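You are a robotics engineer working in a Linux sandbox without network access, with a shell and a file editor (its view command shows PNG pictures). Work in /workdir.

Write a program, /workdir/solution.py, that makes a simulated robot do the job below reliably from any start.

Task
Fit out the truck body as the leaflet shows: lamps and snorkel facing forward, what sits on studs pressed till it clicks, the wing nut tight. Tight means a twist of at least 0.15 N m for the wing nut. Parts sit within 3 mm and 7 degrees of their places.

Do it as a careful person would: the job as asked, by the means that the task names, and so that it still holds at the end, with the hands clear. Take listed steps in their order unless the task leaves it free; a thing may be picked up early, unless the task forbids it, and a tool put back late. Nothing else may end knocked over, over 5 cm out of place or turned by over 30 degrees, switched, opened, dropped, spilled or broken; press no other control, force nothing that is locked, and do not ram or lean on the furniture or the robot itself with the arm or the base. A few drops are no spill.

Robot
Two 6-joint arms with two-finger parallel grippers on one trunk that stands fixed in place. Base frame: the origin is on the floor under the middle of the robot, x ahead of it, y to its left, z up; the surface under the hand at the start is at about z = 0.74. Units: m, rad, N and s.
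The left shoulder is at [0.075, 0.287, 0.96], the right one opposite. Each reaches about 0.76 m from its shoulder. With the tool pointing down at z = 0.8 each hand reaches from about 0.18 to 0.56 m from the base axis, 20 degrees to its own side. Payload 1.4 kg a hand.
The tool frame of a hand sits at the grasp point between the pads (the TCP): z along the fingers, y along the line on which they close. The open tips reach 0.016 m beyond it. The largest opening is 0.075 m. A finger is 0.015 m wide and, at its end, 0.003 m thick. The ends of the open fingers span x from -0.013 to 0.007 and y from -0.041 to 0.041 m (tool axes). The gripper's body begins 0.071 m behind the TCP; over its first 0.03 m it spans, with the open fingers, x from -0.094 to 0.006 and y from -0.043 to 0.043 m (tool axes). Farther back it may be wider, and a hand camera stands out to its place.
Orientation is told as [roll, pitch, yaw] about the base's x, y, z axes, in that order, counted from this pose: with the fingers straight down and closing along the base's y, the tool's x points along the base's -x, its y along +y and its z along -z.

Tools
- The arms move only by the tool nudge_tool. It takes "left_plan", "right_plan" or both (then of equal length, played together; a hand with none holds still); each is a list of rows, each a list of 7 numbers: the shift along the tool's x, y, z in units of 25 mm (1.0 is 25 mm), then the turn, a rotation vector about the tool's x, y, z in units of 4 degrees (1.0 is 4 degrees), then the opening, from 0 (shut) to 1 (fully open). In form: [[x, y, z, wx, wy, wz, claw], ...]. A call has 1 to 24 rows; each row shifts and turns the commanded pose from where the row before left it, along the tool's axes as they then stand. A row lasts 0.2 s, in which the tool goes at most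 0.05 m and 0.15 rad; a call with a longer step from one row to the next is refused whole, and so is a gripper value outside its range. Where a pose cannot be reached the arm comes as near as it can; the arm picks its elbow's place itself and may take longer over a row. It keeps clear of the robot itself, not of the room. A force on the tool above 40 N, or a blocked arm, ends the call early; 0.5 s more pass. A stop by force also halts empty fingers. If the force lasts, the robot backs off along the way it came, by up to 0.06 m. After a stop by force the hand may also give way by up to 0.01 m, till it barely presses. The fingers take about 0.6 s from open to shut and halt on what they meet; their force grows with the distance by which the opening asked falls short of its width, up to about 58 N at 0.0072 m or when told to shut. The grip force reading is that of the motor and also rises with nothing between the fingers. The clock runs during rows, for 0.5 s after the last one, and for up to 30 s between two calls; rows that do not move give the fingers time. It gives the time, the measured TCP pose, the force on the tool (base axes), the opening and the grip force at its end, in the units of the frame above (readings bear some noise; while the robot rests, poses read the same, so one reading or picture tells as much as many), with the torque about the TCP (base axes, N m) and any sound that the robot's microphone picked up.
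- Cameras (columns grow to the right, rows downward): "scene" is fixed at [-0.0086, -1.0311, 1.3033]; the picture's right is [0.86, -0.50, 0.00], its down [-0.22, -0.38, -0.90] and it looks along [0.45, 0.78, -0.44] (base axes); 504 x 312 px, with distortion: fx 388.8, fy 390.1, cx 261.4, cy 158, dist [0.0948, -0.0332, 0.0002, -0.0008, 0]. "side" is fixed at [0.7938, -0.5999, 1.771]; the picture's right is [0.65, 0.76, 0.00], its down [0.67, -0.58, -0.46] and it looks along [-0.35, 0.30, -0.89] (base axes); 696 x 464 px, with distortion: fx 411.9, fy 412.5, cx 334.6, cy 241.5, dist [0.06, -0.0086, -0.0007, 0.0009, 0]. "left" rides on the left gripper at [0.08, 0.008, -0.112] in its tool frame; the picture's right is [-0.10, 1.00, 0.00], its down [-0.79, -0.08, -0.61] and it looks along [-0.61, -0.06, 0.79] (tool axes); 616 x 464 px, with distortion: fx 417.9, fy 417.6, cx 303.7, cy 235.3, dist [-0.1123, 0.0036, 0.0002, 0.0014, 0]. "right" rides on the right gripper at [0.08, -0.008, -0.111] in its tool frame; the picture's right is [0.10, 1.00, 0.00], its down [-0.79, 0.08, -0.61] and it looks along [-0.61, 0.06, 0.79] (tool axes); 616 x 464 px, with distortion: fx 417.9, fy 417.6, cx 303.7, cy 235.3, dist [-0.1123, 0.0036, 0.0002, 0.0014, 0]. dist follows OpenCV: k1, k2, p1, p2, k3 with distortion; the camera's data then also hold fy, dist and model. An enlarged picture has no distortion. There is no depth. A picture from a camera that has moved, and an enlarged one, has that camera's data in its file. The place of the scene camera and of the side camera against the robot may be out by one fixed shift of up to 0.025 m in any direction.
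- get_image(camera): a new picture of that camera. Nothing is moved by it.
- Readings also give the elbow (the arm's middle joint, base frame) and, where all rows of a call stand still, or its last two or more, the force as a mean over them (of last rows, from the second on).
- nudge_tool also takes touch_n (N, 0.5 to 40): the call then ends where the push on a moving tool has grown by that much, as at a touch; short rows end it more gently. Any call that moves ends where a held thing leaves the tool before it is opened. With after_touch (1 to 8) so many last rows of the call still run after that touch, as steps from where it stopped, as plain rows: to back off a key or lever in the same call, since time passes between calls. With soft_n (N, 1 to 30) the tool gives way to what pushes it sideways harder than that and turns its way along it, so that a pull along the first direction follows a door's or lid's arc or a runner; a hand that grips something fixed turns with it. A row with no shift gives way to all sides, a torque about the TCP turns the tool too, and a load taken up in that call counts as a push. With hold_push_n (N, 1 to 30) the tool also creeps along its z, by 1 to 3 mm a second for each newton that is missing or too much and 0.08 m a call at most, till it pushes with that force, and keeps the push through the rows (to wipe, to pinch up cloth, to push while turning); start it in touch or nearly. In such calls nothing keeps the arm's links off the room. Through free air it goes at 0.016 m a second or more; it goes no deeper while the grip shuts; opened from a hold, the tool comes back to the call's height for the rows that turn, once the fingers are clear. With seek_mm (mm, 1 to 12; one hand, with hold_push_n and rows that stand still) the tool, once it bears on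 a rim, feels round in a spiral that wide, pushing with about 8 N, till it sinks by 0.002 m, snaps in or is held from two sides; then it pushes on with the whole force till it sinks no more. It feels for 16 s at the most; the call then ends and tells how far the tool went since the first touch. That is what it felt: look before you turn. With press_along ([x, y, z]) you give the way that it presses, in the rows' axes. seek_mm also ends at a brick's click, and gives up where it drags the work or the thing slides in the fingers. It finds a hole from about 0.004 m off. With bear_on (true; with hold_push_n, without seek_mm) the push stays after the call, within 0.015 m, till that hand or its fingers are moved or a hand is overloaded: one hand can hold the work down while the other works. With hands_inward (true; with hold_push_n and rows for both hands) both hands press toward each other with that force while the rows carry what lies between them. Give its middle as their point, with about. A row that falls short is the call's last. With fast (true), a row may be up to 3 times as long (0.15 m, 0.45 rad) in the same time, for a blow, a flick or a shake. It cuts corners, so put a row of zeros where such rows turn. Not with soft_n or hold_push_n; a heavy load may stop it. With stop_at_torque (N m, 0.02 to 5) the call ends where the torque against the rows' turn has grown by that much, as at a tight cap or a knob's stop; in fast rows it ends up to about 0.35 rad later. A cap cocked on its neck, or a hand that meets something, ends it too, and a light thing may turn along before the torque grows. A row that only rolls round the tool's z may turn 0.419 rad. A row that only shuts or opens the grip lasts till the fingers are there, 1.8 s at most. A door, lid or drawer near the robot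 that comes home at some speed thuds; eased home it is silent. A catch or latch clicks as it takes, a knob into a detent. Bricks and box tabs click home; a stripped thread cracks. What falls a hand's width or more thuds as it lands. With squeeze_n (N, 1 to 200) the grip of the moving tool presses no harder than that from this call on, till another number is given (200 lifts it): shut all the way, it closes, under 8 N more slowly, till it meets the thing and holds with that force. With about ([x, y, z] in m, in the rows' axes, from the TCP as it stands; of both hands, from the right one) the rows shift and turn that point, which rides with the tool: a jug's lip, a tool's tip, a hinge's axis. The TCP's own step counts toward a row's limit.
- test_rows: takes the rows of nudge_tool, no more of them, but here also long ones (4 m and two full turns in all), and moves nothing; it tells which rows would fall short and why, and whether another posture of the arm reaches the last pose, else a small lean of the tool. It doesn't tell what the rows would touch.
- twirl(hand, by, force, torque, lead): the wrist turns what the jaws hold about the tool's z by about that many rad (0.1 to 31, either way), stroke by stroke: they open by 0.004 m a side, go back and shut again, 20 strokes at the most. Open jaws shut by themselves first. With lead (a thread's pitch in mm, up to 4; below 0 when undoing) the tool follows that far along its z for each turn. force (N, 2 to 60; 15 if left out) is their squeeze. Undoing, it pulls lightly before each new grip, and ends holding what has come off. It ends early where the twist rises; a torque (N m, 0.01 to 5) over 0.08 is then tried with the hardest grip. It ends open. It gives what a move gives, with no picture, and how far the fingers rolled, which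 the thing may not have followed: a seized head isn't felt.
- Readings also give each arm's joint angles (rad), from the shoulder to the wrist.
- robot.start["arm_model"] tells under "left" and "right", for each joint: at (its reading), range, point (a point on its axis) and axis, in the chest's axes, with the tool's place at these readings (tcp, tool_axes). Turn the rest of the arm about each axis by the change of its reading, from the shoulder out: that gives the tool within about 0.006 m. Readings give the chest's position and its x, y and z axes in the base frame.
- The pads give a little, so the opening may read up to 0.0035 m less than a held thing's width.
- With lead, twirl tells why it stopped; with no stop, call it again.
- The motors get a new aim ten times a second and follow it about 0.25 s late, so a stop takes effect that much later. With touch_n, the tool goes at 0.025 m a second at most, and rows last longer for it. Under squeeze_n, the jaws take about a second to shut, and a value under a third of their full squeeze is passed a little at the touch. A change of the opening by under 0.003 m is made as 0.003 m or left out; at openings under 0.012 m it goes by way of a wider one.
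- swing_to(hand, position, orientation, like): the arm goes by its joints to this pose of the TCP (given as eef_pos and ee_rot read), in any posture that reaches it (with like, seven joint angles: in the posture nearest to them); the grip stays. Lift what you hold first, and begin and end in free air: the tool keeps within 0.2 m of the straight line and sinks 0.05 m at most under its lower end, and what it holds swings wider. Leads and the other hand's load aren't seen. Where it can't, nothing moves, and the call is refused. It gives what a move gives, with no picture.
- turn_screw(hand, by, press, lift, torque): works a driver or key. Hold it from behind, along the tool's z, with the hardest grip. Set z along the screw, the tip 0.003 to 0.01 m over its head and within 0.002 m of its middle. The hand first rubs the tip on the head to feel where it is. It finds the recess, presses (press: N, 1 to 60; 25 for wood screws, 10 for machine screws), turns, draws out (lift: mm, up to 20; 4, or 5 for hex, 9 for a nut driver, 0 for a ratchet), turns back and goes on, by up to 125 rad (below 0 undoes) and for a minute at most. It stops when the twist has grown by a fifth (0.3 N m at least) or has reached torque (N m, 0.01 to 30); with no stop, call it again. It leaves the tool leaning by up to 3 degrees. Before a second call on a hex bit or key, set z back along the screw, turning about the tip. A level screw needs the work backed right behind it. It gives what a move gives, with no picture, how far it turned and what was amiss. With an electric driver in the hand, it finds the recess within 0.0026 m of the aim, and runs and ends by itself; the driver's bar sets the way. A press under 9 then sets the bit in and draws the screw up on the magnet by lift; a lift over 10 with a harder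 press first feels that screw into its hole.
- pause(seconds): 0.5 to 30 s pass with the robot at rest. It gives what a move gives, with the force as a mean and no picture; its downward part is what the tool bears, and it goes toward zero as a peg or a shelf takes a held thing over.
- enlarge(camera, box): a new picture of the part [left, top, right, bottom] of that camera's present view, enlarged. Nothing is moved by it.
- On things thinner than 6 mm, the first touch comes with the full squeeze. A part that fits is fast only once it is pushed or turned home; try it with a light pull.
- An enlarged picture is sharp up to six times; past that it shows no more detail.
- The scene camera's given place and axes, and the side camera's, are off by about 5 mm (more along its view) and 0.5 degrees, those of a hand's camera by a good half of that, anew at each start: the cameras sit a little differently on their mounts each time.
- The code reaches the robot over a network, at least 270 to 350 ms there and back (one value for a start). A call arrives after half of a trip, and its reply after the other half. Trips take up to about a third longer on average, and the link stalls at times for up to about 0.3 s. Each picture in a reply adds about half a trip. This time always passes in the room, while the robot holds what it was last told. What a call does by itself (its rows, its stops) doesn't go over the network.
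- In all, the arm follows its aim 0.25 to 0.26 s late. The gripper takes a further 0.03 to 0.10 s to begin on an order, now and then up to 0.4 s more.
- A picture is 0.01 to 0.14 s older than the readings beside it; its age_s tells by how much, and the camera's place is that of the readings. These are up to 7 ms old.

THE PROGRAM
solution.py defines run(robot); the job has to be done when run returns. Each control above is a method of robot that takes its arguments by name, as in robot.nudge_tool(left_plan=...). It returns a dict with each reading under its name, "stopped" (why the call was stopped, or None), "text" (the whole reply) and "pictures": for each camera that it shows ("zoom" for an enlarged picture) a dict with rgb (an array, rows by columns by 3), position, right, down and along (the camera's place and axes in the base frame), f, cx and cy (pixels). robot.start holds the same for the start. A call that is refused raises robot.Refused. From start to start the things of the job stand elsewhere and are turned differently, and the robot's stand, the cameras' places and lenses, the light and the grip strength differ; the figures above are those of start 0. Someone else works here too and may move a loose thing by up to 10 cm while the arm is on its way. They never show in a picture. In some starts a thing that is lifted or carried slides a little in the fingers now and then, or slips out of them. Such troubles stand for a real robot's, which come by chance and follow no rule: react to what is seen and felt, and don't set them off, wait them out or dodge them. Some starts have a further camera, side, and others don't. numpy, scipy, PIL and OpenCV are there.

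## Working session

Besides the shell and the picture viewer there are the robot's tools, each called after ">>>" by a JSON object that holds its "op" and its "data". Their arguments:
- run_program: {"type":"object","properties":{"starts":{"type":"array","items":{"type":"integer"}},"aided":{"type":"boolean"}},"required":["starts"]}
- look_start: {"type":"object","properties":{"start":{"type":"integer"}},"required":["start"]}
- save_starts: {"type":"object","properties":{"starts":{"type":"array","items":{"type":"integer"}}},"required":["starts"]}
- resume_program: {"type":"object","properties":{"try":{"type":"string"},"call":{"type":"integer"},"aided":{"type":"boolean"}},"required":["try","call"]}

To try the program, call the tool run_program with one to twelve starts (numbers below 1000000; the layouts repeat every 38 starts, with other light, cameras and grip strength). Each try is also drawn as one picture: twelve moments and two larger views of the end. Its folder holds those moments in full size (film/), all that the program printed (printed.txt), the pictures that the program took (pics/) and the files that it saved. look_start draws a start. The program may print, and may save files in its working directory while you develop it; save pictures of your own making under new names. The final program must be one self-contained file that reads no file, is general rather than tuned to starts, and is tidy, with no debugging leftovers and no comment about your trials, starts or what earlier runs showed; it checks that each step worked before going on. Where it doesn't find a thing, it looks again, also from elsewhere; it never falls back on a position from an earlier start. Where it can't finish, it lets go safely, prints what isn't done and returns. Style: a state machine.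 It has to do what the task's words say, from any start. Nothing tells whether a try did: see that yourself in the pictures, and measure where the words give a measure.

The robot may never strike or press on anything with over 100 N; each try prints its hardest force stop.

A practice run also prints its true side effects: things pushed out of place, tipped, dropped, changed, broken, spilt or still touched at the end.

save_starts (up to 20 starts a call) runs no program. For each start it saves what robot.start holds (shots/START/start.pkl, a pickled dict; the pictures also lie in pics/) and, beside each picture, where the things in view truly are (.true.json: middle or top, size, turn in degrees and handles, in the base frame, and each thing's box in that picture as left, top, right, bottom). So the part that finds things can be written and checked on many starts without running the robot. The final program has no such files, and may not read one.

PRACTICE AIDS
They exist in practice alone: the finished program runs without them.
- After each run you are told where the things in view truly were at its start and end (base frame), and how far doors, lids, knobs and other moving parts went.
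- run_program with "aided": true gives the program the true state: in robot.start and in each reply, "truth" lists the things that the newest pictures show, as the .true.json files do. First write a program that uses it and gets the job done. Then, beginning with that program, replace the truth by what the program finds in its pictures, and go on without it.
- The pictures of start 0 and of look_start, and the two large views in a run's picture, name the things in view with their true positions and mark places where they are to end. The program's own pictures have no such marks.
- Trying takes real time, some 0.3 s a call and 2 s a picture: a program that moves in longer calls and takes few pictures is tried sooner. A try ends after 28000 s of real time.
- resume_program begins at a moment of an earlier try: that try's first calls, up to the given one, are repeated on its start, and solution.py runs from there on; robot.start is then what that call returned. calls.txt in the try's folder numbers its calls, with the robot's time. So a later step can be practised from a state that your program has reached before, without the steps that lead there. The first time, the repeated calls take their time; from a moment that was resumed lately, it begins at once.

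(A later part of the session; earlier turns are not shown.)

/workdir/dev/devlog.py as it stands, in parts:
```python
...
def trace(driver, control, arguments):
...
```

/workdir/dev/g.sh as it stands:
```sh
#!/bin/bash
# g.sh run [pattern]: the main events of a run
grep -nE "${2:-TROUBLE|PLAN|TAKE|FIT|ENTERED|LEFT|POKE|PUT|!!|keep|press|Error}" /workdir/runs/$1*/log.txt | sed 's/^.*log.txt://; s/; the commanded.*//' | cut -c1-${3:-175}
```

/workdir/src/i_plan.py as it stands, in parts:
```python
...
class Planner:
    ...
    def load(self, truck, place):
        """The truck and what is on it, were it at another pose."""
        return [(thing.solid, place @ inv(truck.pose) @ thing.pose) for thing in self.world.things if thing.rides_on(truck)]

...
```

>>> {"op": "resume_program", "data": {"try": "047_start0", "call": 825, "aided": true}}

```text
start 0: the program ran to its end; ended at 3335 s after 641 calls; force stops 0; side effects: none; picture: runs/050_start0/film.png
truly, at the start (base frame, m): truck body middle [0.56, -0.126, 0.818], turned -104.0 degrees; fuel can middle [0.44, 0.321, 0.763], turned -100.0 degrees; water can middle [0.27, 0.335, 0.763], turned -54.0 degrees; model extinguisher middle [0.596, 0.177, 0.763], turned -40.0 degrees; spare tyre middle [0.549, 0.311, 0.757], turned -94.0 degrees; roof rack middle [0.612, -0.508, 0.756], turned -59.0 degrees; spot lamp middle [0.303, -0.168, 0.747], turned -122.0 degrees; spot lamp middle [0.371, -0.049, 0.747], turned -43.0 degrees; spot lamp middle [0.251, -0.501, 0.747], turned -157.0 degrees; spot lamp middle [0.362, -0.111, 0.747], turned 95.0 degrees; recovery board middle [0.27, 0.024, 0.756], turned -92.0 degrees; recovery board middle [0.32, 0.022, 0.756], turned -92.0 degrees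; cargo case middle [0.304, -0.221, 0.754], turned 5.0 degrees; snorkel middle [0.374, -0.552, 0.748], turned 111.0 degrees; winch middle [0.239, -0.387, 0.751], turned -24.0 degrees; bull bar middle [0.328, -0.382, 0.748], turned -170.0 degrees
truly, at the end (base frame, m): truck body middle [0.458, 0.152, 0.818], turned -95.0 degrees; fuel can middle [0.426, 0.364, 0.827], turned 85.0 degrees; water can middle [0.424, 0.342, 0.827], turned -95.0 degrees; model extinguisher middle [0.421, 0.313, 0.827], turned -45.0 degrees; spare tyre middle [0.51, 0.305, 0.821], turned -143.0 degrees; roof rack middle [0.612, -0.508, 0.756], turned -59.0 degrees; spot lamp middle [0.303, -0.168, 0.747], turned -122.0 degrees; spot lamp middle [0.332, -0.458, 0.747], turned 35.0 degrees; spot lamp middle [0.251, -0.501, 0.747], turned -157.0 degrees; spot lamp middle [0.267, -0.597, 0.754], turned 59.0 degrees; recovery board middle [0.27, 0.024, 0.756], turned -92.0 degrees; recovery board middle [0.32, 0.022, 0.756], turned -92.0 degrees; cargo case middle [0.304, -0.221, 0.754], turned 5.0 degrees; snorkel middle [0.37, 0.063, 0.864], turned -96.0 degrees; winch middle [0.438, -0.074, 0.79], turned -96.0 degrees; bull bar middle [0.438, -0.074, 0.814], turned -95.0 degrees
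t 3335.2 cpu 91 pics 144 fitted 8 failures 3
```

```bash
cd /workdir; dev/g.sh 050 "TROUBLE|PLAN|TAKE|FIT|ENTERED|LEFT|SCREW|stroke|   nut|landed|!!|keep|Error" 190 | head -90
```

```text
1:   0.0 == keep 825 8 
2:   0.0 PLAN nut direct 0.81 best 0.81 further 0.00 take 0.02 final 0.43 1
3:   0.0 TAKE nut left (0, 0, 13) [0 1 0] lean 14.94 q [-0.10 0.21 2.58 0.38 1.33 -1.68]
22:1765.0 FIT nut left lean 15.37 q [-0.15 0.79 1.18 0.90 1.55 -0.09]
48:1795.7   landed [-0.55 -0.31 5.85 0.45 0.34 0.53] F [-0.40 0.10 4.70]
57:1809.1 ENTERED nut 0
61:1814.3 LEFT nut True False [-0.41 -0.50 6.88 -0.19 0.68 0.22] TRUE -
62:1814.3 SCREW 1.73 left lean 6.35 stroke 180.00
63:1814.3 == keep 866 8 nut
80:1848.5   stroke 0 True M [0.06 -0.09 0.08] F [7.10 -1.30 1.30] w 12.60 12.60 turned 179.65
84:1851.3     nut [0.07 6.93 0.28] -17.91
90:1882.9   stroke 1 True M [0.08 -0.01 0.11] F [10.30 -1 1.70] w 12.60 12.60 turned 180.09
94:1885.8     nut [0.06 6.24 0.30] -19.11
100:1917.6   stroke 2 True M [0.04 -0.17 0.09] F [7.60 -0.30 -0.50] w 12.60 12.60 turned 179.71
104:1920.6     nut [0.08 5.61 0.23] -19.21
110:1952.6   stroke 3 True M [0.14 0.11 0.07] F [11 -1.10 2] w 12.60 12.60 turned 180.30
114:1955.9     nut [0.05 5.02 0.45] -18.98
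119:1983.8   stroke 4 True M [0.06 -0.17 0.08] F [8.70 -1.20 0.10] w 12.60 12.60 turned 179.89
123:1987.0     nut [0.06 4.43 0.26] -18.80
130:2017.5   stroke 5 True M [0.06 -0.07 0.07] F [7.90 -0.70 0.30] w 12.60 12.60 turned 179.98
134:2021.0     nut [0.06 3.96 0.78] -15.28
141:2051.4   stroke 6 True M [0.12 -0.03 0.08] F [11.40 -1.50 1.50] w 12.60 12.60 turned 179.99
145:2054.8     nut [0.05 3.47 0.29] -18.20
152:2085.2   stroke 7 True M [0.05 0.01 0.08] F [10.80 -1.20 2.30] w 12.60 12.60 turned 179.98
156:2088.5     nut [0.02 2.91 0.35] -19.27
163:2104.5 TROUBLE screw the left arm does not get where it should
164:2108.2 == keep 959 8 
166:2108.2 SCREW 1.59 left lean 6.32 stroke 180.00
167:2108.2 == keep 959 8 nut
184:2142.5   stroke 0 True M [-0.04 0.05 0.09] F [7.40 -1.80 3] w 12.90 12.60 turned 179.64
188:2145.3     nut [0.09 2.34 0.31] 18.58
195:2176.2   stroke 1 True M [-0.10 -0.03 0.07] F [8.30 -2.80 0.40] w 12.60 12.60 turned 179.88
199:2179.1     nut [0.12 1.91 0.23] 18.19
205:2208.3   stroke 2 True M [-0.06 0.16 0.08] F [9.70 -3.10 2] w 12.60 12.60 turned 180.02
209:2211.2     nut [0.11 1.48 0.28] 18.32
216:2241.8   stroke 3 True M [-0.08 0.03 0.14] F [5.80 -2.20 -2.10] w 12.60 12.60 turned 179.47
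220:2244.8     nut [0.13 0.99 0.29] 17.95
226:2272.8   !! nudge_tool stopped in row 12 (left hand): the held thing left the tool
227:2272.8   stroke 4 False M [-0.04 0.02 0.02] F [-0.70 0.20 0.90] w 12.60 0.00 turned 151.09
234:2275.7     nut [0.15 0.77 1.25] -6.15
243:2305.3   !! nudge_tool stopped in row 12 (left hand): the held thing left the tool
244:2305.3   stroke 5 False M [-0.03 -0.02 -0.02] F [0.10 0.30 -0.90] w 19.20 0.00 turned 151.40
251:2308.4     nut [0.30 1.24 1.37] -0.97
260:2338.3   !! nudge_tool stopped in row 13 (left hand): the held thing left the tool
261:2338.3   stroke 6 False M [0.02 0.02 -0.02] F [-0.70 -0.20 -0.80] w 20.40 0.00 turned 155.67
268:2341.3     nut [0.33 0.74 1.30] -15.46
277:2368.3   !! nudge_tool stopped in row 24 (left hand): the torque grew by the amount asked
278:2368.3   stroke 7 False M [-0.13 0.11 0.17] F [-1.10 -0.40 0.70] w 20.40 15.90 turned 87.11
282:2371.2     nut [0.06 1.72 0.37] 31.86
288:2394.4   !! nudge_tool stopped in row 13 (left hand): the held thing left the tool
289:2394.4   stroke 8 False M [-0.05 -0.03 -0.02] F [-0.50 0.60 0.20] w 26.30 0.00 turned 155.33
296:2397.9     nut [0.45 0.90 1.10] -3.68
305:2427.1   !! nudge_tool stopped in row 14 (left hand): the held thing left the tool
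306:2427.1   stroke 9 False M [0.03 0 -0.01] F [-2.60 0.10 -0.70] w 27.00 0.70 turned 156.78
313:2430.4     nut [0.45 0.95 1.77] -20.88
322:2455.2   !! nudge_tool stopped in row 22 (left hand): the torque grew by the amount asked
323:2455.2   stroke 10 False M [-0.22 -0.07 0.15] F [0.10 0.50 -0.10] w 27.40 12.90 turned 77.36
327:2458.5     nut [0.08 1.88 0.25] 22.04
332:2474.7   !! nudge_tool stopped in row 22 (left hand): the torque grew by the amount asked
333:2474.7   stroke 11 False M [-0.16 -0.05 0.16] F [1 0.50 0.40] w 27.40 13.70 turned 79.18
337:2477.6     nut [0.06 1.53 0.24] 24.18
342:2495.4   !! nudge_tool stopped in row 23 (left hand): the torque grew by the amount asked
343:2495.4   stroke 12 False M [-0.09 0.02 0.22] F [0.70 -0.20 -0.30] w 27.40 15.90 turned 87.03
347:2498.7     nut [0.10 1.15 0.32] 31.80
353:2519.8   !! nudge_tool stopped in row 4 (left hand): the torque grew by the amount asked
354:2519.8   stroke 13 False M [-0.09 0.12 0.03] F [-0.90 0.80 -0.20] w 22.60 19.60 turned 103.99
358:2522.5     nut [0.08 0.91 0.27] 47.91
363:2543.2   !! nudge_tool stopped in row 24 (left hand): the torque grew by the amount asked
364:2543.2   stroke 14 False M [-0.07 0.08 0.15] F [1.60 0.70 1.10] w 27.40 17.80 turned 95.60
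368:2546.5     nut [0.10 0.66 0.37] 39.73
374:2571.3   !! nudge_tool stopped in row 13 (left hand): the held thing left the tool
375:2571.3   stroke 15 False M [-0.02 0 0.04] F [0.40 -0.70 0.60] w 23.30 0.00 turned 154.09
382:2574.3     nut [0.39 0.55 1.32] -11.10
391:2600.5   !! nudge_tool stopped in row 22 (left hand): the torque grew by the amount asked
392:2600.5   stroke 16 False M [-0.16 0.01 0.15] F [1.30 0.80 0.10] w 23.70 13.70 turned 76.82
396:2603.4     nut [0.10 1.38 0.29] 23.38
401:2621.3   !! nudge_tool stopped in row 24 (left hand): the torque grew by the amount asked
402:2621.3   stroke 17 False M [-0.04 0.03 0.17] F [1 0.40 0] w 26.60 17.00 turned 89.36
406:2624.3     nut [0.11 0.93 0.28] 35.82
411:2644.3   !! nudge_tool stopped in row 24 (left hand): the torque grew by the amount asked
412:2644.3   stroke 18 False M [-0.11 0.13 0.11] F [-1.70 0.70 0.60] w 20.00 17.80 turned 92.37
416:2647.2     nut [0.09 0.63 0.33] 38.69
421:2665.2   !! nudge_tool stopped in row 22 (left hand): the torque grew by the amount asked
422:2665.2   stroke 19 False M [-0.14 0.02 0.24] F [1.40 1.20 0] w 20.00 14.80 turned 81.56
426:2668.1     nut [0.11 0.38 0.23] 27.88
431:2681.7   !! nudge_tool stopped in row 7 (left hand): the held thing left the tool
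432:2681.7   stroke 20 False M [0.08 0.15 -0.13] F [0.10 -0.40 -0.20] w 26.60 15.50 turned 22.35
436:2684.6     nut [0.09 0.06 0.72] -17.63
444:2699.9   !! nudge_tool stopped in row 21 (left hand): the torque grew by the amount asked
445:2699.9   stroke 21 False M [-0.18 -0.04 0.22] F [0.90 1.10 -1.10] w 26.60 13.30 turned 75.69
```

```bash
cd /workdir && sed -n 152,163p runs/050_start0/log.txt | cut -c1-150; grep -E "trim|settled" runs/050_start0/log.txt | sed -n 18,50p | cut -c1-100; python - <<'E'
import pickle,numpy as np
np.set_printoptions(precision=3,suppress=True,linewidth=200)
T=pickle.load(open('runs/050_start0/trace.pkl','rb'))
for e in T:
    if 2080<e['t']<2106: q,aim,l,f,w=e['left']; print(round(e['t'],1),e['control'],q,((aim-q)*1e3).round(),f,round(w,4))
E
```

```text
2085.2   stroke 7 True M [0.05 0.01 0.08] F [10.80 -1.20 2.30] w 12.60 12.60 turned 179.98
2088.5    see left truck wide 0.65 17.24 0.45 [0.01 -0.08 0.01 0.19 -0.01 -0.19]
2088.5    see left nut wide 0.83 105.74 2.64 [-0.11 -0.29 0.50 0.01 -0.08 -19.47]
2088.5    -> v028_2088_left.jpg
2088.5     nut [0.02 2.91 0.35] -19.27
2100.1    see left truck wide 0.81 9.09 0.68 [0.85 0.07 -0.61 0.01 -0.06 0.01]
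2100.1    see left nut wide 0.82 103.03 1.20 [-0.09 2.30 1.27 0.66 0.29 -0.26]
2100.1    -> v029_2100_left.jpg
2102.9     trim 3.22 [15 0 0 0 22 19] [12 2 -21 5 23 15]
2104.5     trim 5.26 [0 3 7 8 -11 -2] [-2 8 -35 29 -9 -0]
2104.5   settled 2 7.89
2104.5 TROUBLE screw the left arm does not get where it should
1934.9   settled 1 1.72
1967.6   settled 0 1.46
2001.3     trim 1.68 [0 0 0 0 -9 -2] [2 1 -19 8 -8 2]
2003.0     trim 4.29 [0 10 0 0 1 39] [-0 26 -25 9 5 40]
2003.0   settled 2 3.00
2035.4     trim 1.77 [0 0 0 0 -10 11] [1 2 -19 7 -11 10]
2037.0     trim 4.14 [0 9 0 0 0 43] [1 29 -33 14 1 42]
2037.0   settled 2 3.45
2069.0     trim 2.81 [0 0 0 0 -16 25] [-0 2 -36 12 -12 25]
2070.7     trim 8.34 [0 10 12 10 -3 -17] [1 28 -32 40 -3 -15]
2070.7   settled 2 2.90
2102.9     trim 3.22 [15 0 0 0 22 19] [12 2 -21 5 23 15]
2104.5     trim 5.26 [0 3 7 8 -11 -2] [-2 8 -35 29 -9 -0]
2104.5   settled 2 7.89
2125.3   settled 0 0.69
2159.8     trim 3.50 [0 -9 0 0 9 35] [-0 -3 2 -0 6 39]
2161.5     trim 2.54 [0 -7 0 0 2 -10] [0 -5 1 -2 3 -10]
2161.5   settled 2 0.77
2193.5     trim 4.37 [0 -9 0 0 18 24] [-0 -10 1 -4 16 30]
2193.5   settled 1 0.54
2225.5     trim 5.72 [0 -10 0 0 23 -4] [1 -1 1 0 24 -1]
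2227.2     trim 3.00 [0 -8 0 0 0 -7] [0 0 -11 -1 -1 -0]
2227.2   settled 2 1.95
2259.5     trim 5.47 [0 -4 0 0 28 72] [0 0 -0 -2 28 74]
2259.5   settled 1 1.44
2291.7     trim 3.74 [-8 0 0 0 -5 55] [-7 0 1 -1 -6 50]
2291.7   settled 1 1.80
2324.3     trim 2.70 [0 0 0 0 13 40] [-0 0 -0 -0 13 38]
2324.3   settled 1 0.51
2357.8     trim 3.11 [-5 0 0 0 3 -8] [-4 -0 -0 0 2 -12]
2357.8   settled 1 1.45
2381.4     trim 2.30 [0 0 0 0 5 51] [-1 0 1 -1 7 52]
2381.4   settled 1 1.00
2085.2 nudge_tool [-0.192  0.949  0.888  1.263  1.688  1.176] [ -5. -45.  61. -21.  20.  16.] [10.8 -1.2  2.3] 0.0126
2086.4 nudge_tool [-0.192  0.962  0.865  1.282  1.685  1.177] [  1. -26.  29. -25.   1.   0.] [-11.8   2.5  -4.9] 0.0126
2088.5 nudge_tool [-0.191  0.966  0.857  1.287  1.685  1.176] [ -0. -31.  37. -30.   2.   1.] [1.16 0.03 0.08] 0.0433
2095.1 nudge_tool [-0.122  1.026  0.761  1.252  1.536 -0.474] [   19.  -179.   288.    16.   -40. -1409.] [ 8.6 -2.4  0.3] 0.0433
2100.1 nudge_tool [-0.101  0.903  0.995  1.284  1.483 -1.869] [ -2. -56.  53. -16.  12. -14.] [ 9.2 -1.   0.4] 0.0433
2102.9 nudge_tool [-0.09   0.905  0.974  1.289  1.506 -1.854] [  4. -15.  28. -12.  -2.   5.] [-5.4  0.9 -1.6] 0.0433
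2104.5 nudge_tool [-0.092  0.913  0.939  1.318  1.497 -1.854] [  3. -18.  48. -27.  -4.  -0.] [-7.3  0.5 -1.4] 0.0433
2105.7 nudge_tool [-0.091  0.913  0.915  1.326  1.5   -1.854] [  1. -13.  33. -16.  -4.   1.] [-8.   0.2 -1. ] 0.0433
```

```bash
cd /workdir; wc src/*.py; ls runs | tail -5
```

```text
   192    889   7126 src/a_geometry.py
   213   1647  11401 src/b_shapes.py
   378   2726  22151 src/c_vision.py
   176   1257   8943 src/d_arm.py
   209   1808  12641 src/e_parts.py
   361   2122  18155 src/f_world.py
   253   1689  14013 src/g_motion.py
   281   1994  17306 src/h_survey.py
   294   2304  19152 src/i_plan.py
   336   2381  19534 src/j_hands.py
   210    993   9942 src/k_job.py
  2903  19810 160364 total
046_start7
047_start0
048_start0
049_start0
050_start0
```

```bash
cd /workdir; cat src/j_hands.py
```

```text
# ---------------------------------------------------------------- taking, leaving and fitting things

TOUCH = 3.0   # N, with which a thing is set down or slid about
PRESS = 24.0  # N, with which it is pressed home
TOW = 7.5     # N, with which the truck slides
TIGHT = 0.25  # N m, by which the twist on the nut has to grow
SQUEEZE = 20  # N, with which the nut is held meanwhile
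STROKES = 22  # more half turns than its thread is long
LONGEST_TOW = np.array([0.025, 0.025, 0, 0, 0, 0.12])  # how much further the hand may aim when the truck lags


class Handler:
    def __init__(self, surveyor):
        self.surveyor, self.driver, self.world, self.random = surveyor, surveyor.driver, surveyor.world, surveyor.random

    def go(self, arm, *tools):
        """Travels to the first of some tool poses that is within reach."""
        postures, margins = arm.posture(np.array(tools))
        good = np.flatnonzero((margins > 0.03) | (margins == margins.max()) & (margins > 0))
        if not len(good):
            raise Trouble(f'the {arm.hand} arm cannot reach there')
        self.driver.travel(arm, postures[good[0]])

    def watch(self, arm, things, *zoom):
        return self.surveyor.look(self.world.cameras[arm.hand], things, *zoom)

    def sees(self, arm, thing, leeway):
        """Whether the hand's camera shows a thing where it should be, or within some leeway (mm, degrees). None if it is hidden."""
        things = [thing] + ([thing.parent] if isinstance(thing.parent, Thing) else [])
        seen = self.watch(arm, things, thing.middle, max(1.5 * thing.solid.radius, 0.03), thing).get(thing)
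        if seen is False:
            self.world.doubt(thing, spread_about(thing.pose, thing.middle, *leeway))
            seen = self.watch(arm, things, thing.middle, 1.5 * thing.solid.radius + 0.02).get(thing)
        return seen

    def confirm(self, arm, thing, leeway=((3, 3, 0.5), (1, 1, 8))):
        if self.sees(arm, thing, leeway) is False:
            raise Astray(thing)

    def opening_for(self, thing, grasp):
        """As wide as the neighbours allow."""
        widers = np.array([6, 9, 13, 18, 24]) * MM
        rooms = clearance(placed(thing.pose, np.array([grasp.sweep(wider) for wider in widers])), self.world.obstacles(), TABLE_Z - MM, 0.01)
        return np.clip(grasp.width + widers[(rooms + 0.05 * widers).argmax()], 0.013, OPEN)

    def take(self, arm, thing, grasp):
        """Shuts the fingers on a thing."""
        def goal(back):
            return thing.pose @ grasp.tool @ shift(-back * Z)
        log('TAKE', thing.name, arm.hand, grasp.pinch.point, grasp.pinch.axis, 'lean', lean(goal(0)) / DEG, 'q', arm.posture(goal(0))[0])  # dev
        self.driver.grip(arm, self.opening_for(thing, grasp))
        self.go(arm, goal(BACK_OFF))
        self.watch(arm, self.world.things)
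        self.confirm(arm, thing)
        for back, within, pace in ((0.017, 1.5 * MM, 0.008), (0, 0.8 * MM, 0.005)):
            self.driver.glide(arm, goal(back), pace=pace)
            self.confirm(arm, thing)
            self.driver.settle(arm, goal(back), yardstick(arm.pose, [carry(arm.pose, 0.012 * Z)], tilt=0.02), within * (1 + (thing.name == 'truck')), 5)
        self.driver.grip(arm, 0)
        log('  shut', arm.width / MM, 'of', grasp.width / MM, self.driver.reply[arm.hand + '_finger_force'], step_of(inv(goal(0)) @ arm.pose) * UNITS)  # dev
        if not (arm.width > 1.5 * MM if grasp.rough else -min(4.5 * MM, 0.7 * grasp.width) < arm.width - grasp.width < 3 * MM):
            self.world.doubt(thing, lying_spread(thing.solid, thing.pose, 5, 10))
            raise Trouble(f'the fingers missed the {thing.name}')
        arm.hold = arm.width

    def lift(self, arm, thing, grasp, height):
        """Lifts what the fingers have shut on, and sees how it lies in them."""
        self.world.hand_over(thing, arm)
        arm.held = thing
        if grasp.rough:
            return self.driver.glide(arm, shift(height * Z) @ arm.pose, free=False)
        about = adjoint(inv(thing.local) @ shift(carry(thing.local, np.multiply(grasp.pinch.point, MM))))
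        self.world.doubt(thing, about @ spread_of((0.5, 3, 0.5), (3, 2, 3)) @ about.T)
        self.world.fuse(arm, thing, inv(grasp.tool), inv(about @ spread_of((100, 0.4, 100), (4, 90, 4)) @ about.T))
        self.driver.glide(arm, shift(height * Z) @ arm.pose, free=False)
        self.check_hold(arm)
        log('  in hand', step_of(thing.local @ grasp.tool) * UNITS, np.sqrt(np.diag(self.world.spread_between(arm, thing))) * UNITS)  # dev

    def check_hold(self, arm):
        if arm.emptied or self.sees(arm, arm.held, (3, 8)) is False:
            raise Trouble(f'the {arm.held.name} is not in the fingers as it should be')

    def release(self, arm, parent):
        thing, arm.held = arm.held, None
        self.world.hand_over(thing, parent)
        self.world.doubt(thing, spread_of(1.2, 1.5))
        self.back_off(arm)

    def back_off(self, arm):
        self.driver.grip(arm, max(arm.width + 8 * MM, 0.013))
        self.driver.glide(arm, arm.pose @ shift(-BACK_OFF * Z), free=False)

    def tow(self, arm, truck, goal):
        """Slides the truck to a pose by the wall that the fingers have shut on."""
        hold, lead = inv(truck.pose) @ arm.pose, np.zeros(6)
        way = unit(goal[:3, 3] - truck.pose[:3, 3])
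        for place in list(slide(truck.pose, goal, 0.015)) + [goal] * 2:
            q, before = arm.posture(displaced(place, lead) @ hold)[0], arm.pose
            aim = q + arm.leads(q, np.sign(q - arm.q)) + self.driver.offsets(arm, TOW * way, truck.pose[:3, 3])
            self.driver.bear(arm, np.linspace(arm.aim, aim, 6)[1:])
            turn = heading_of(arm.pose @ inv(before))
            truck.local = shift((arm.pose - before)[:3, 3] * (1, 1, 0) + before[:3, 3]) @ pose(rot_z(turn)) @ shift(-before[:3, 3]) @ truck.local
            self.world.doubt(truck, spread_about(truck.pose, arm.pose[:3, 3], (2, 2, 0.2), (0.2, 0.2, 1.5)))
            if arm.emptied:
                raise Trouble('the truck has slipped out of the fingers')
            self.watch(arm, [truck])
            miss = np.r_[(place - truck.pose)[:2, 3], 0, 0, 0, heading_of(place @ inv(truck.pose))]
            lead = (lead + 0.5 * miss).clip(-LONGEST_TOW, LONGEST_TOW)
            log('  tow', miss * UNITS, lead * UNITS, arm.force, truly(truck))  # dev
        self.ease(arm)
        self.back_off(arm)
        self.world.lay(truck)
        self.confirm(arm, truck)

    def bearings(self, arm, point):
        """How a point on the hand moves for a turn of the shoulder that lowers it, of the trunk, and of the wrist as it slides on."""
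        points, axes, _ = chain(arm.hand, arm.q)
        ways = np.cross(axes, point - points)
        wrist = np.sign(ways[3, 2])
        return ways[1], ways[0], wrist * (ways[3] - ways[1] * ways[3, 2] / ways[1, 2]), wrist

    def land(self, arm, point, drop, force=TOUCH):
        """Lowers a point on the hand by the shoulder till it bears on something."""
        shoulder = np.eye(6)[1]
        start = arm.q + arm.leads(arm.q, shoulder)
        touch = start - shoulder * max(drop, 0) / self.bearings(arm, point)[0][2]
        push = self.driver.offsets(arm, -force * Z, point)
        self.driver.bear(arm, [start, touch] + [touch + share * push for share in (0.25, 0.5, 0.75, 1, 1)])

    def ease(self, arm):
        """Takes all force off what the hand touches."""
        self.driver.play(arm, np.linspace(arm.aim, arm.q + arm.leads(arm.q, 0), 3)[1:])

    def put_down(self, arm, place, rough):
        thing = arm.held

        def goal(height):
            return shift(height * Z) @ place @ inv(thing.local)
        log('PUT', thing.name, place[:3, 3], 'lean', lean(goal(0)) / DEG)  # dev
        self.go(arm, goal(0.04), goal(0.02))
        self.watch(arm, [one for one in self.world.things if one is not thing])
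        if not rough:
            self.sees(arm, thing, (4, 12))
        if arm.emptied:
            raise Trouble(f'the {thing.name} has slipped out of the fingers')
        self.driver.glide(arm, goal(0.005), pace=0.007)
        self.driver.settle(arm, goal(0.005), yardstick(arm.pose, [thing.middle], 0.3 * np.eye(3), 0.05), 1.2 * MM, 3)
        low, floor = (carry(at, thing.solid.corners)[:, 2].min() for at in (thing.pose, place))
        self.land(arm, carry(arm.pose, 0.01 * Z), low - floor, 2)
        log('  landed', (carry(thing.pose, thing.solid.corners)[:, 2].min() - TABLE_Z) / MM, step_of(inv(place) @ thing.pose) * UNITS)  # dev
        self.ease(arm)
        self.release(arm, None)
        self.world.lay(thing, floor)
        self.confirm(arm, thing, ((6, 6, 0.3), (1, 1, 20)))

    def retreat(self, arm):
        """Gets a hand out into free air. What has slipped from it is lost."""
        if arm.held is not None and arm.emptied:
            self.world.lose(arm.held)
            arm.held = None
        if self.driver.room(arm, arm.q[None], self.driver.bulk(arm), self.world.obstacles(arm), False)[0] < 0.01:
            self.ease(arm)
            if arm.held is None and arm.opening == 0:
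                self.driver.grip(arm, max(arm.width + 8 * MM, 0.013))
            ways = [shift(0.025 * Z) @ arm.pose, arm.pose @ shift(-0.03 * Z)]
            self.driver.glide(arm, ways[arm.held is None], free=False)

    # -------- on the truck

    def study(self, arm):
        """Looks closely at the held thing and at what is on the truck."""
        thing, truck = arm.held, self.world.named('truck')[0]
        things = [one for one in self.world.things if one is thing or one.rides_on(truck)]
        middle = carry(thing.pose, thing.solid.middle * (1, 1, 0.3))
        if self.watch(arm, things, middle, max(1.4 * thing.solid.radius, 0.05)).get(thing) is False:
            self.check_hold(arm)

    def approach(self, arm, base, seat):
        thing = arm.held
        tool = base.pose @ shift(thing.kind.entry * MM * Z) @ seat @ inv(thing.local)
        self.go(arm, *[shift(height * Z) @ tool for height in (0.04, 0.03, 0.02, 0.012)])
        self.world.doubt(thing, spread_of(0.3, 0.5))
        seen = self.watch(arm, self.world.things)
        if seen.get(self.world.named('truck')[0]) is False:
            raise Astray(self.world.named('truck')[0])
        self.check_hold(arm)

    def hover(self, arm, base, seat, short, above=3.5 * MM):
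        """Brings the held thing to where the shoulder alone will lower it onto its studs, or some way short of them."""
        thing = arm.held
        for attempt in range(4):
            down, _, onward, _ = self.bearings(arm, thing.foot)
            way = down / down[2]
            goal = shift(above * way - short * unit(onward)) @ base.pose @ shift(thing.kind.entry * MM * Z) @ seat @ inv(thing.local)
            rows = yardstick(arm.pose, thing.kind.feet(thing.pose), np.eye(3) - np.outer(way, Z) + 0.2 * np.outer(Z, Z), 0.025)
            miss = norm(rows @ step_of(inv(arm.pose) @ goal))
            log('  hover', miss / MM, step_of(inv(base.pose @ seat) @ thing.pose) * UNITS, np.sqrt(np.diag(self.world.spread_between(base, thing))) * UNITS)  # dev
            if attempt and miss < (0.6 + 0.3 * attempt) * MM:
                return
            if gap(arm.pose, goal)[0] > 6 * MM and attempt < 2:
                self.driver.glide(arm, goal, pace=0.007)
            else:
                self.driver.settle(arm, goal, rows, 0.6 * MM, 5)
            self.study(arm)

    def feel(self, arm, centre, reach):
        """Sweeps the held thing from side to side on top of its studs, creeping on. True once it has dropped onto them or is held by them."""
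        point = first = arm.held.foot
        drag, urge, swing, caught = 0.35 * TOUCH, 0.014, reach + 1.5 * MM, 0
        for side in SIDES * 6:
            _, sideways, onward, wrist = self.bearings(arm, point)
            across, q = side * unit(sideways), arm.q.copy()
            q[0] += side * ((centre - point) @ across + swing) / norm(sideways)
            q[3] += wrist * urge
            lead = self.driver.offsets(arm, drag * across, point).clip((-1, -1, -1, -1, -0.015, -0.01), (1, 1, 1, 1, 0.015, 0.01))
            aim = q + arm.leads(q, np.array([side, 1, 0, 0, 0, 0])) + lead + self.driver.offsets(arm, -TOUCH * Z, point)
            self.driver.bear(arm, [arm.aim + share * (aim - arm.aim) for share in (0.6, 0.75, 0.9, 1)])
            before, point = point, arm.held.foot
            log('   feel', (point - centre) @ unit(sideways) / MM, (point - centre) @ unit(onward) / MM, 'drag', drag, 'urge', urge / MM, 'sunk', (first - point)[2] / MM)  # dev
            caught = (caught + 1) * (drag > 0.65 * TOUCH and (point - before) @ across < 5 * MM)
            if first[2] - point[2] > 2.8 * MM or caught == 3:
                return True
            if (point - centre) @ unit(onward) > reach or abs((point - centre) @ across) > swing + 4 * MM:
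                break
            drag = np.clip(drag + 0.1 * (swing - (point - centre) @ across) / MM, 0, 0.8 * TOUCH)
            urge = np.clip(urge + 0.8 * (0.8 * MM - (point - before) @ unit(onward)) / norm(onward), -0.02, 0.06)
        return False

    def press(self, arm, point):
        """Pushes straight down on a point, harder and harder till there is a click, and eases off again."""
        rest, each = arm.q + arm.leads(arm.q, np.eye(6)[1]), self.driver.offsets(arm, -Z, point)
        forces = np.linspace(0, 1.35 * PRESS, 60)
        leads = norm(forward(arm.hand, rest + forces[:, None] * each)[:, :3, 3] - arm.read[:3, 3], axis=1)
        most, clicks = np.interp(LONGEST_LEAD, leads, forces), self.driver.clicks
        for forces in ((0.25, 0.5, 0.7, 0.85, 1, 1), (1.1, 1.2, 1.35, 1.35)):
            going = self.driver.play(arm, [rest + min(share * PRESS, most) * each for share in forces])
            log('  press', min(forces[-1] * PRESS, most), 'F', arm.force, 'clicks', self.driver.clicks - clicks)  # dev
            if self.driver.clicks > clicks or not going or most <= PRESS:
                break
        self.driver.play(arm, np.linspace(arm.aim, rest, 5)[1:])
        self.ease(arm)
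        return self.driver.clicks > clicks

    def sink(self, arm, base, seat):
        """Lowers a thing that has found its holder or post to the bottom."""
        thing = arm.held
        for _ in range(4):
            height = (inv(base.pose @ seat) @ thing.pose)[2, 3]
            log('  sink', height / MM)  # dev
            if height < 2 * MM:
                return True
            if height > 6 * MM:
                self.driver.glide(arm, shift(-(height - 3 * MM) * Z) @ arm.pose, pace=0.006, free=False)
            self.land(arm, thing.foot, min(height, 4 * MM))
        return False

    def enter(self, arm, base, seat, attempt):
        """Sets the held thing on its studs, or in its holder, once. False if it stayed on top or went beside them."""
        thing, entry = arm.held, arm.held.kind.entry * MM

        def height():
            return (thing.foot - thing.kind.feet(base.pose @ seat).mean(0))[2]
        self.hover(arm, base, seat, (0, 1, 2, 0, 3, -1)[attempt % 6] * MM)
        self.land(arm, thing.foot, height() - entry)
        log('  landed', step_of(inv(base.pose @ seat) @ thing.pose) * UNITS, 'F', arm.force)  # dev
        centre = thing.kind.feet(base.pose @ seat).mean(0)
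        sunk = height() < entry - 3.2 * MM or self.feel(arm, centre, (2.5 + 0.3 * attempt) * MM) or height() < entry - 2.4 * MM
        return sunk and norm((thing.foot - centre)[:2]) < 5 * MM

    def seated(self, arm, base, seat):
        """Whether the camera shows the held thing some way down on its studs."""
        self.world.doubt(arm.held, spread_of(1, 2))
        self.study(arm)
        beside, above, tilt = arm.held.misfit(base.pose @ seat)
        log('  seated?', beside / MM, above / MM, tilt / DEG)  # dev
        return beside < 4 * MM and above < (arm.held.kind.entry - 2.2) * MM and tilt < 8 * DEG

    def withdraw(self, arm, base, seat):
        rise = (arm.held.kind.entry + 7) * MM - (inv(base.pose @ seat) @ arm.held.pose)[2, 3]
        self.ease(arm)
        self.driver.glide(arm, shift(max(rise, 5 * MM) * Z) @ arm.pose, free=False)
        self.world.doubt(arm.held, spread_of(0.3, 0.7))
        self.study(arm)

    def poke(self, arm, thing, tool):
        """Presses a thing that sits on its studs home with the shut fingertips."""
        def goal(height):
            return shift(height * Z) @ thing.pose @ tool
        log('POKE', thing.name, arm.hand, 'lean', lean(goal(0)) / DEG)  # dev
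        self.driver.grip(arm, 0)
        self.go(arm, goal(0.03), goal(0.02))
        self.watch(arm, self.world.things)
        self.driver.glide(arm, goal(0.005), pace=0.006)
        self.sees(arm, thing, (1, 2))
        tip = carry(arm.pose, 0.016 * Z)
        self.driver.settle(arm, goal(0.004), yardstick(arm.pose, [tip], np.diag((1, 1, 0.2))), 1.0 * MM, 5)
        self.land(arm, carry(arm.pose, 0.016 * Z), (arm.pose - goal(0))[2, 3] + 1.5 * MM)
        self.press(arm, carry(arm.pose, 0.016 * Z))
        self.world.doubt(thing, spread_of(1, 1))
        self.driver.glide(arm, shift(0.025 * Z) @ arm.pose, free=False)

    def screw(self, arm, nut, start, angle):
        """Strokes the nut on by its hub, each time from the same pose on the truck. The shutting fingers line its wings up."""
        truck, seat = nut.parent, seats_of(JOB[-1])[0]

        def tool():
            return shift(max(nut.misfit(truck.pose @ seat)[1] - 3 * MM, 0) * Z) @ truck.pose @ start
        self.driver.grip(arm, (WINGS.width + 7) * MM)
        self.go(arm, *[shift(height * Z) @ tool() for height in (0.045, 0.03, 0.022)])
        self.watch(arm, self.world.things)
        self.driver.glide(arm, shift(0.018 * Z) @ tool(), pace=0.008)
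        self.confirm(arm, nut)
        self.driver.glide(arm, tool(), pace=0.005)
        for count in range(STROKES):
            self.sees(arm, nut, (2, 15))
            self.driver.settle(arm, tool(), yardstick(arm.pose, [carry(arm.pose, 0.012 * Z)], np.diag((1, 1, 0.7)), 0.008), 1.5 * MM, 2)
            post = carry(truck.pose, seat[:3, 3])
            self.driver.grip(arm, 0, squeeze_n=SQUEEZE)
            width = arm.width  # dev
            whole = self.driver.wind(arm, tool(), post, angle, TOUCH / (1 + count), stop_at_torque=TIGHT)
            twist, heading = arm.moment[2], heading_of(inv(truck.pose) @ arm.pose)
            log('  stroke', count, whole, 'M', arm.moment, 'F', arm.force, 'w', width / MM, arm.width / MM, 'turned', (heading_of(start) - heading) / DEG % 360)  # dev
            self.ease(arm)
            self.driver.grip(arm, (WINGS.width + 7) * MM, squeeze_n=200)
            self.world.put(nut, truck, pose(rot_z(heading + np.pi / 2), np.r_[seat[:2, 3], nut.local[2, 3] - 0.5 * MM]), spread_of((0.4, 0.4, 0.8), (1, 1, 12)))
            self.confirm(arm, nut, ((1, 1, 2), (1, 1, 50)))
            log('    nut', np.array(nut.misfit(truck.pose @ seat)) / (MM, MM, DEG), (heading_of(nut.local) - heading) / DEG % 180 - 90)  # dev
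            self.driver.anchor(arm)
            if not whole and twist > TIGHT and nut.misfit(truck.pose @ seat)[1] < 3 * MM:
                keep(_LOG['job'], 'tight')  # dev
                return self.driver.glide(arm, shift(0.03 * Z) @ arm.pose, free=False)
            back = (heading_of(start) - heading + 1) % (2 * np.pi) - 1
            self.driver.wind(arm, shift(post) @ pose(rot_z(-back)) @ shift(-post) @ tool(), post, -back)
        raise Trouble('the nut did not get tight')
```

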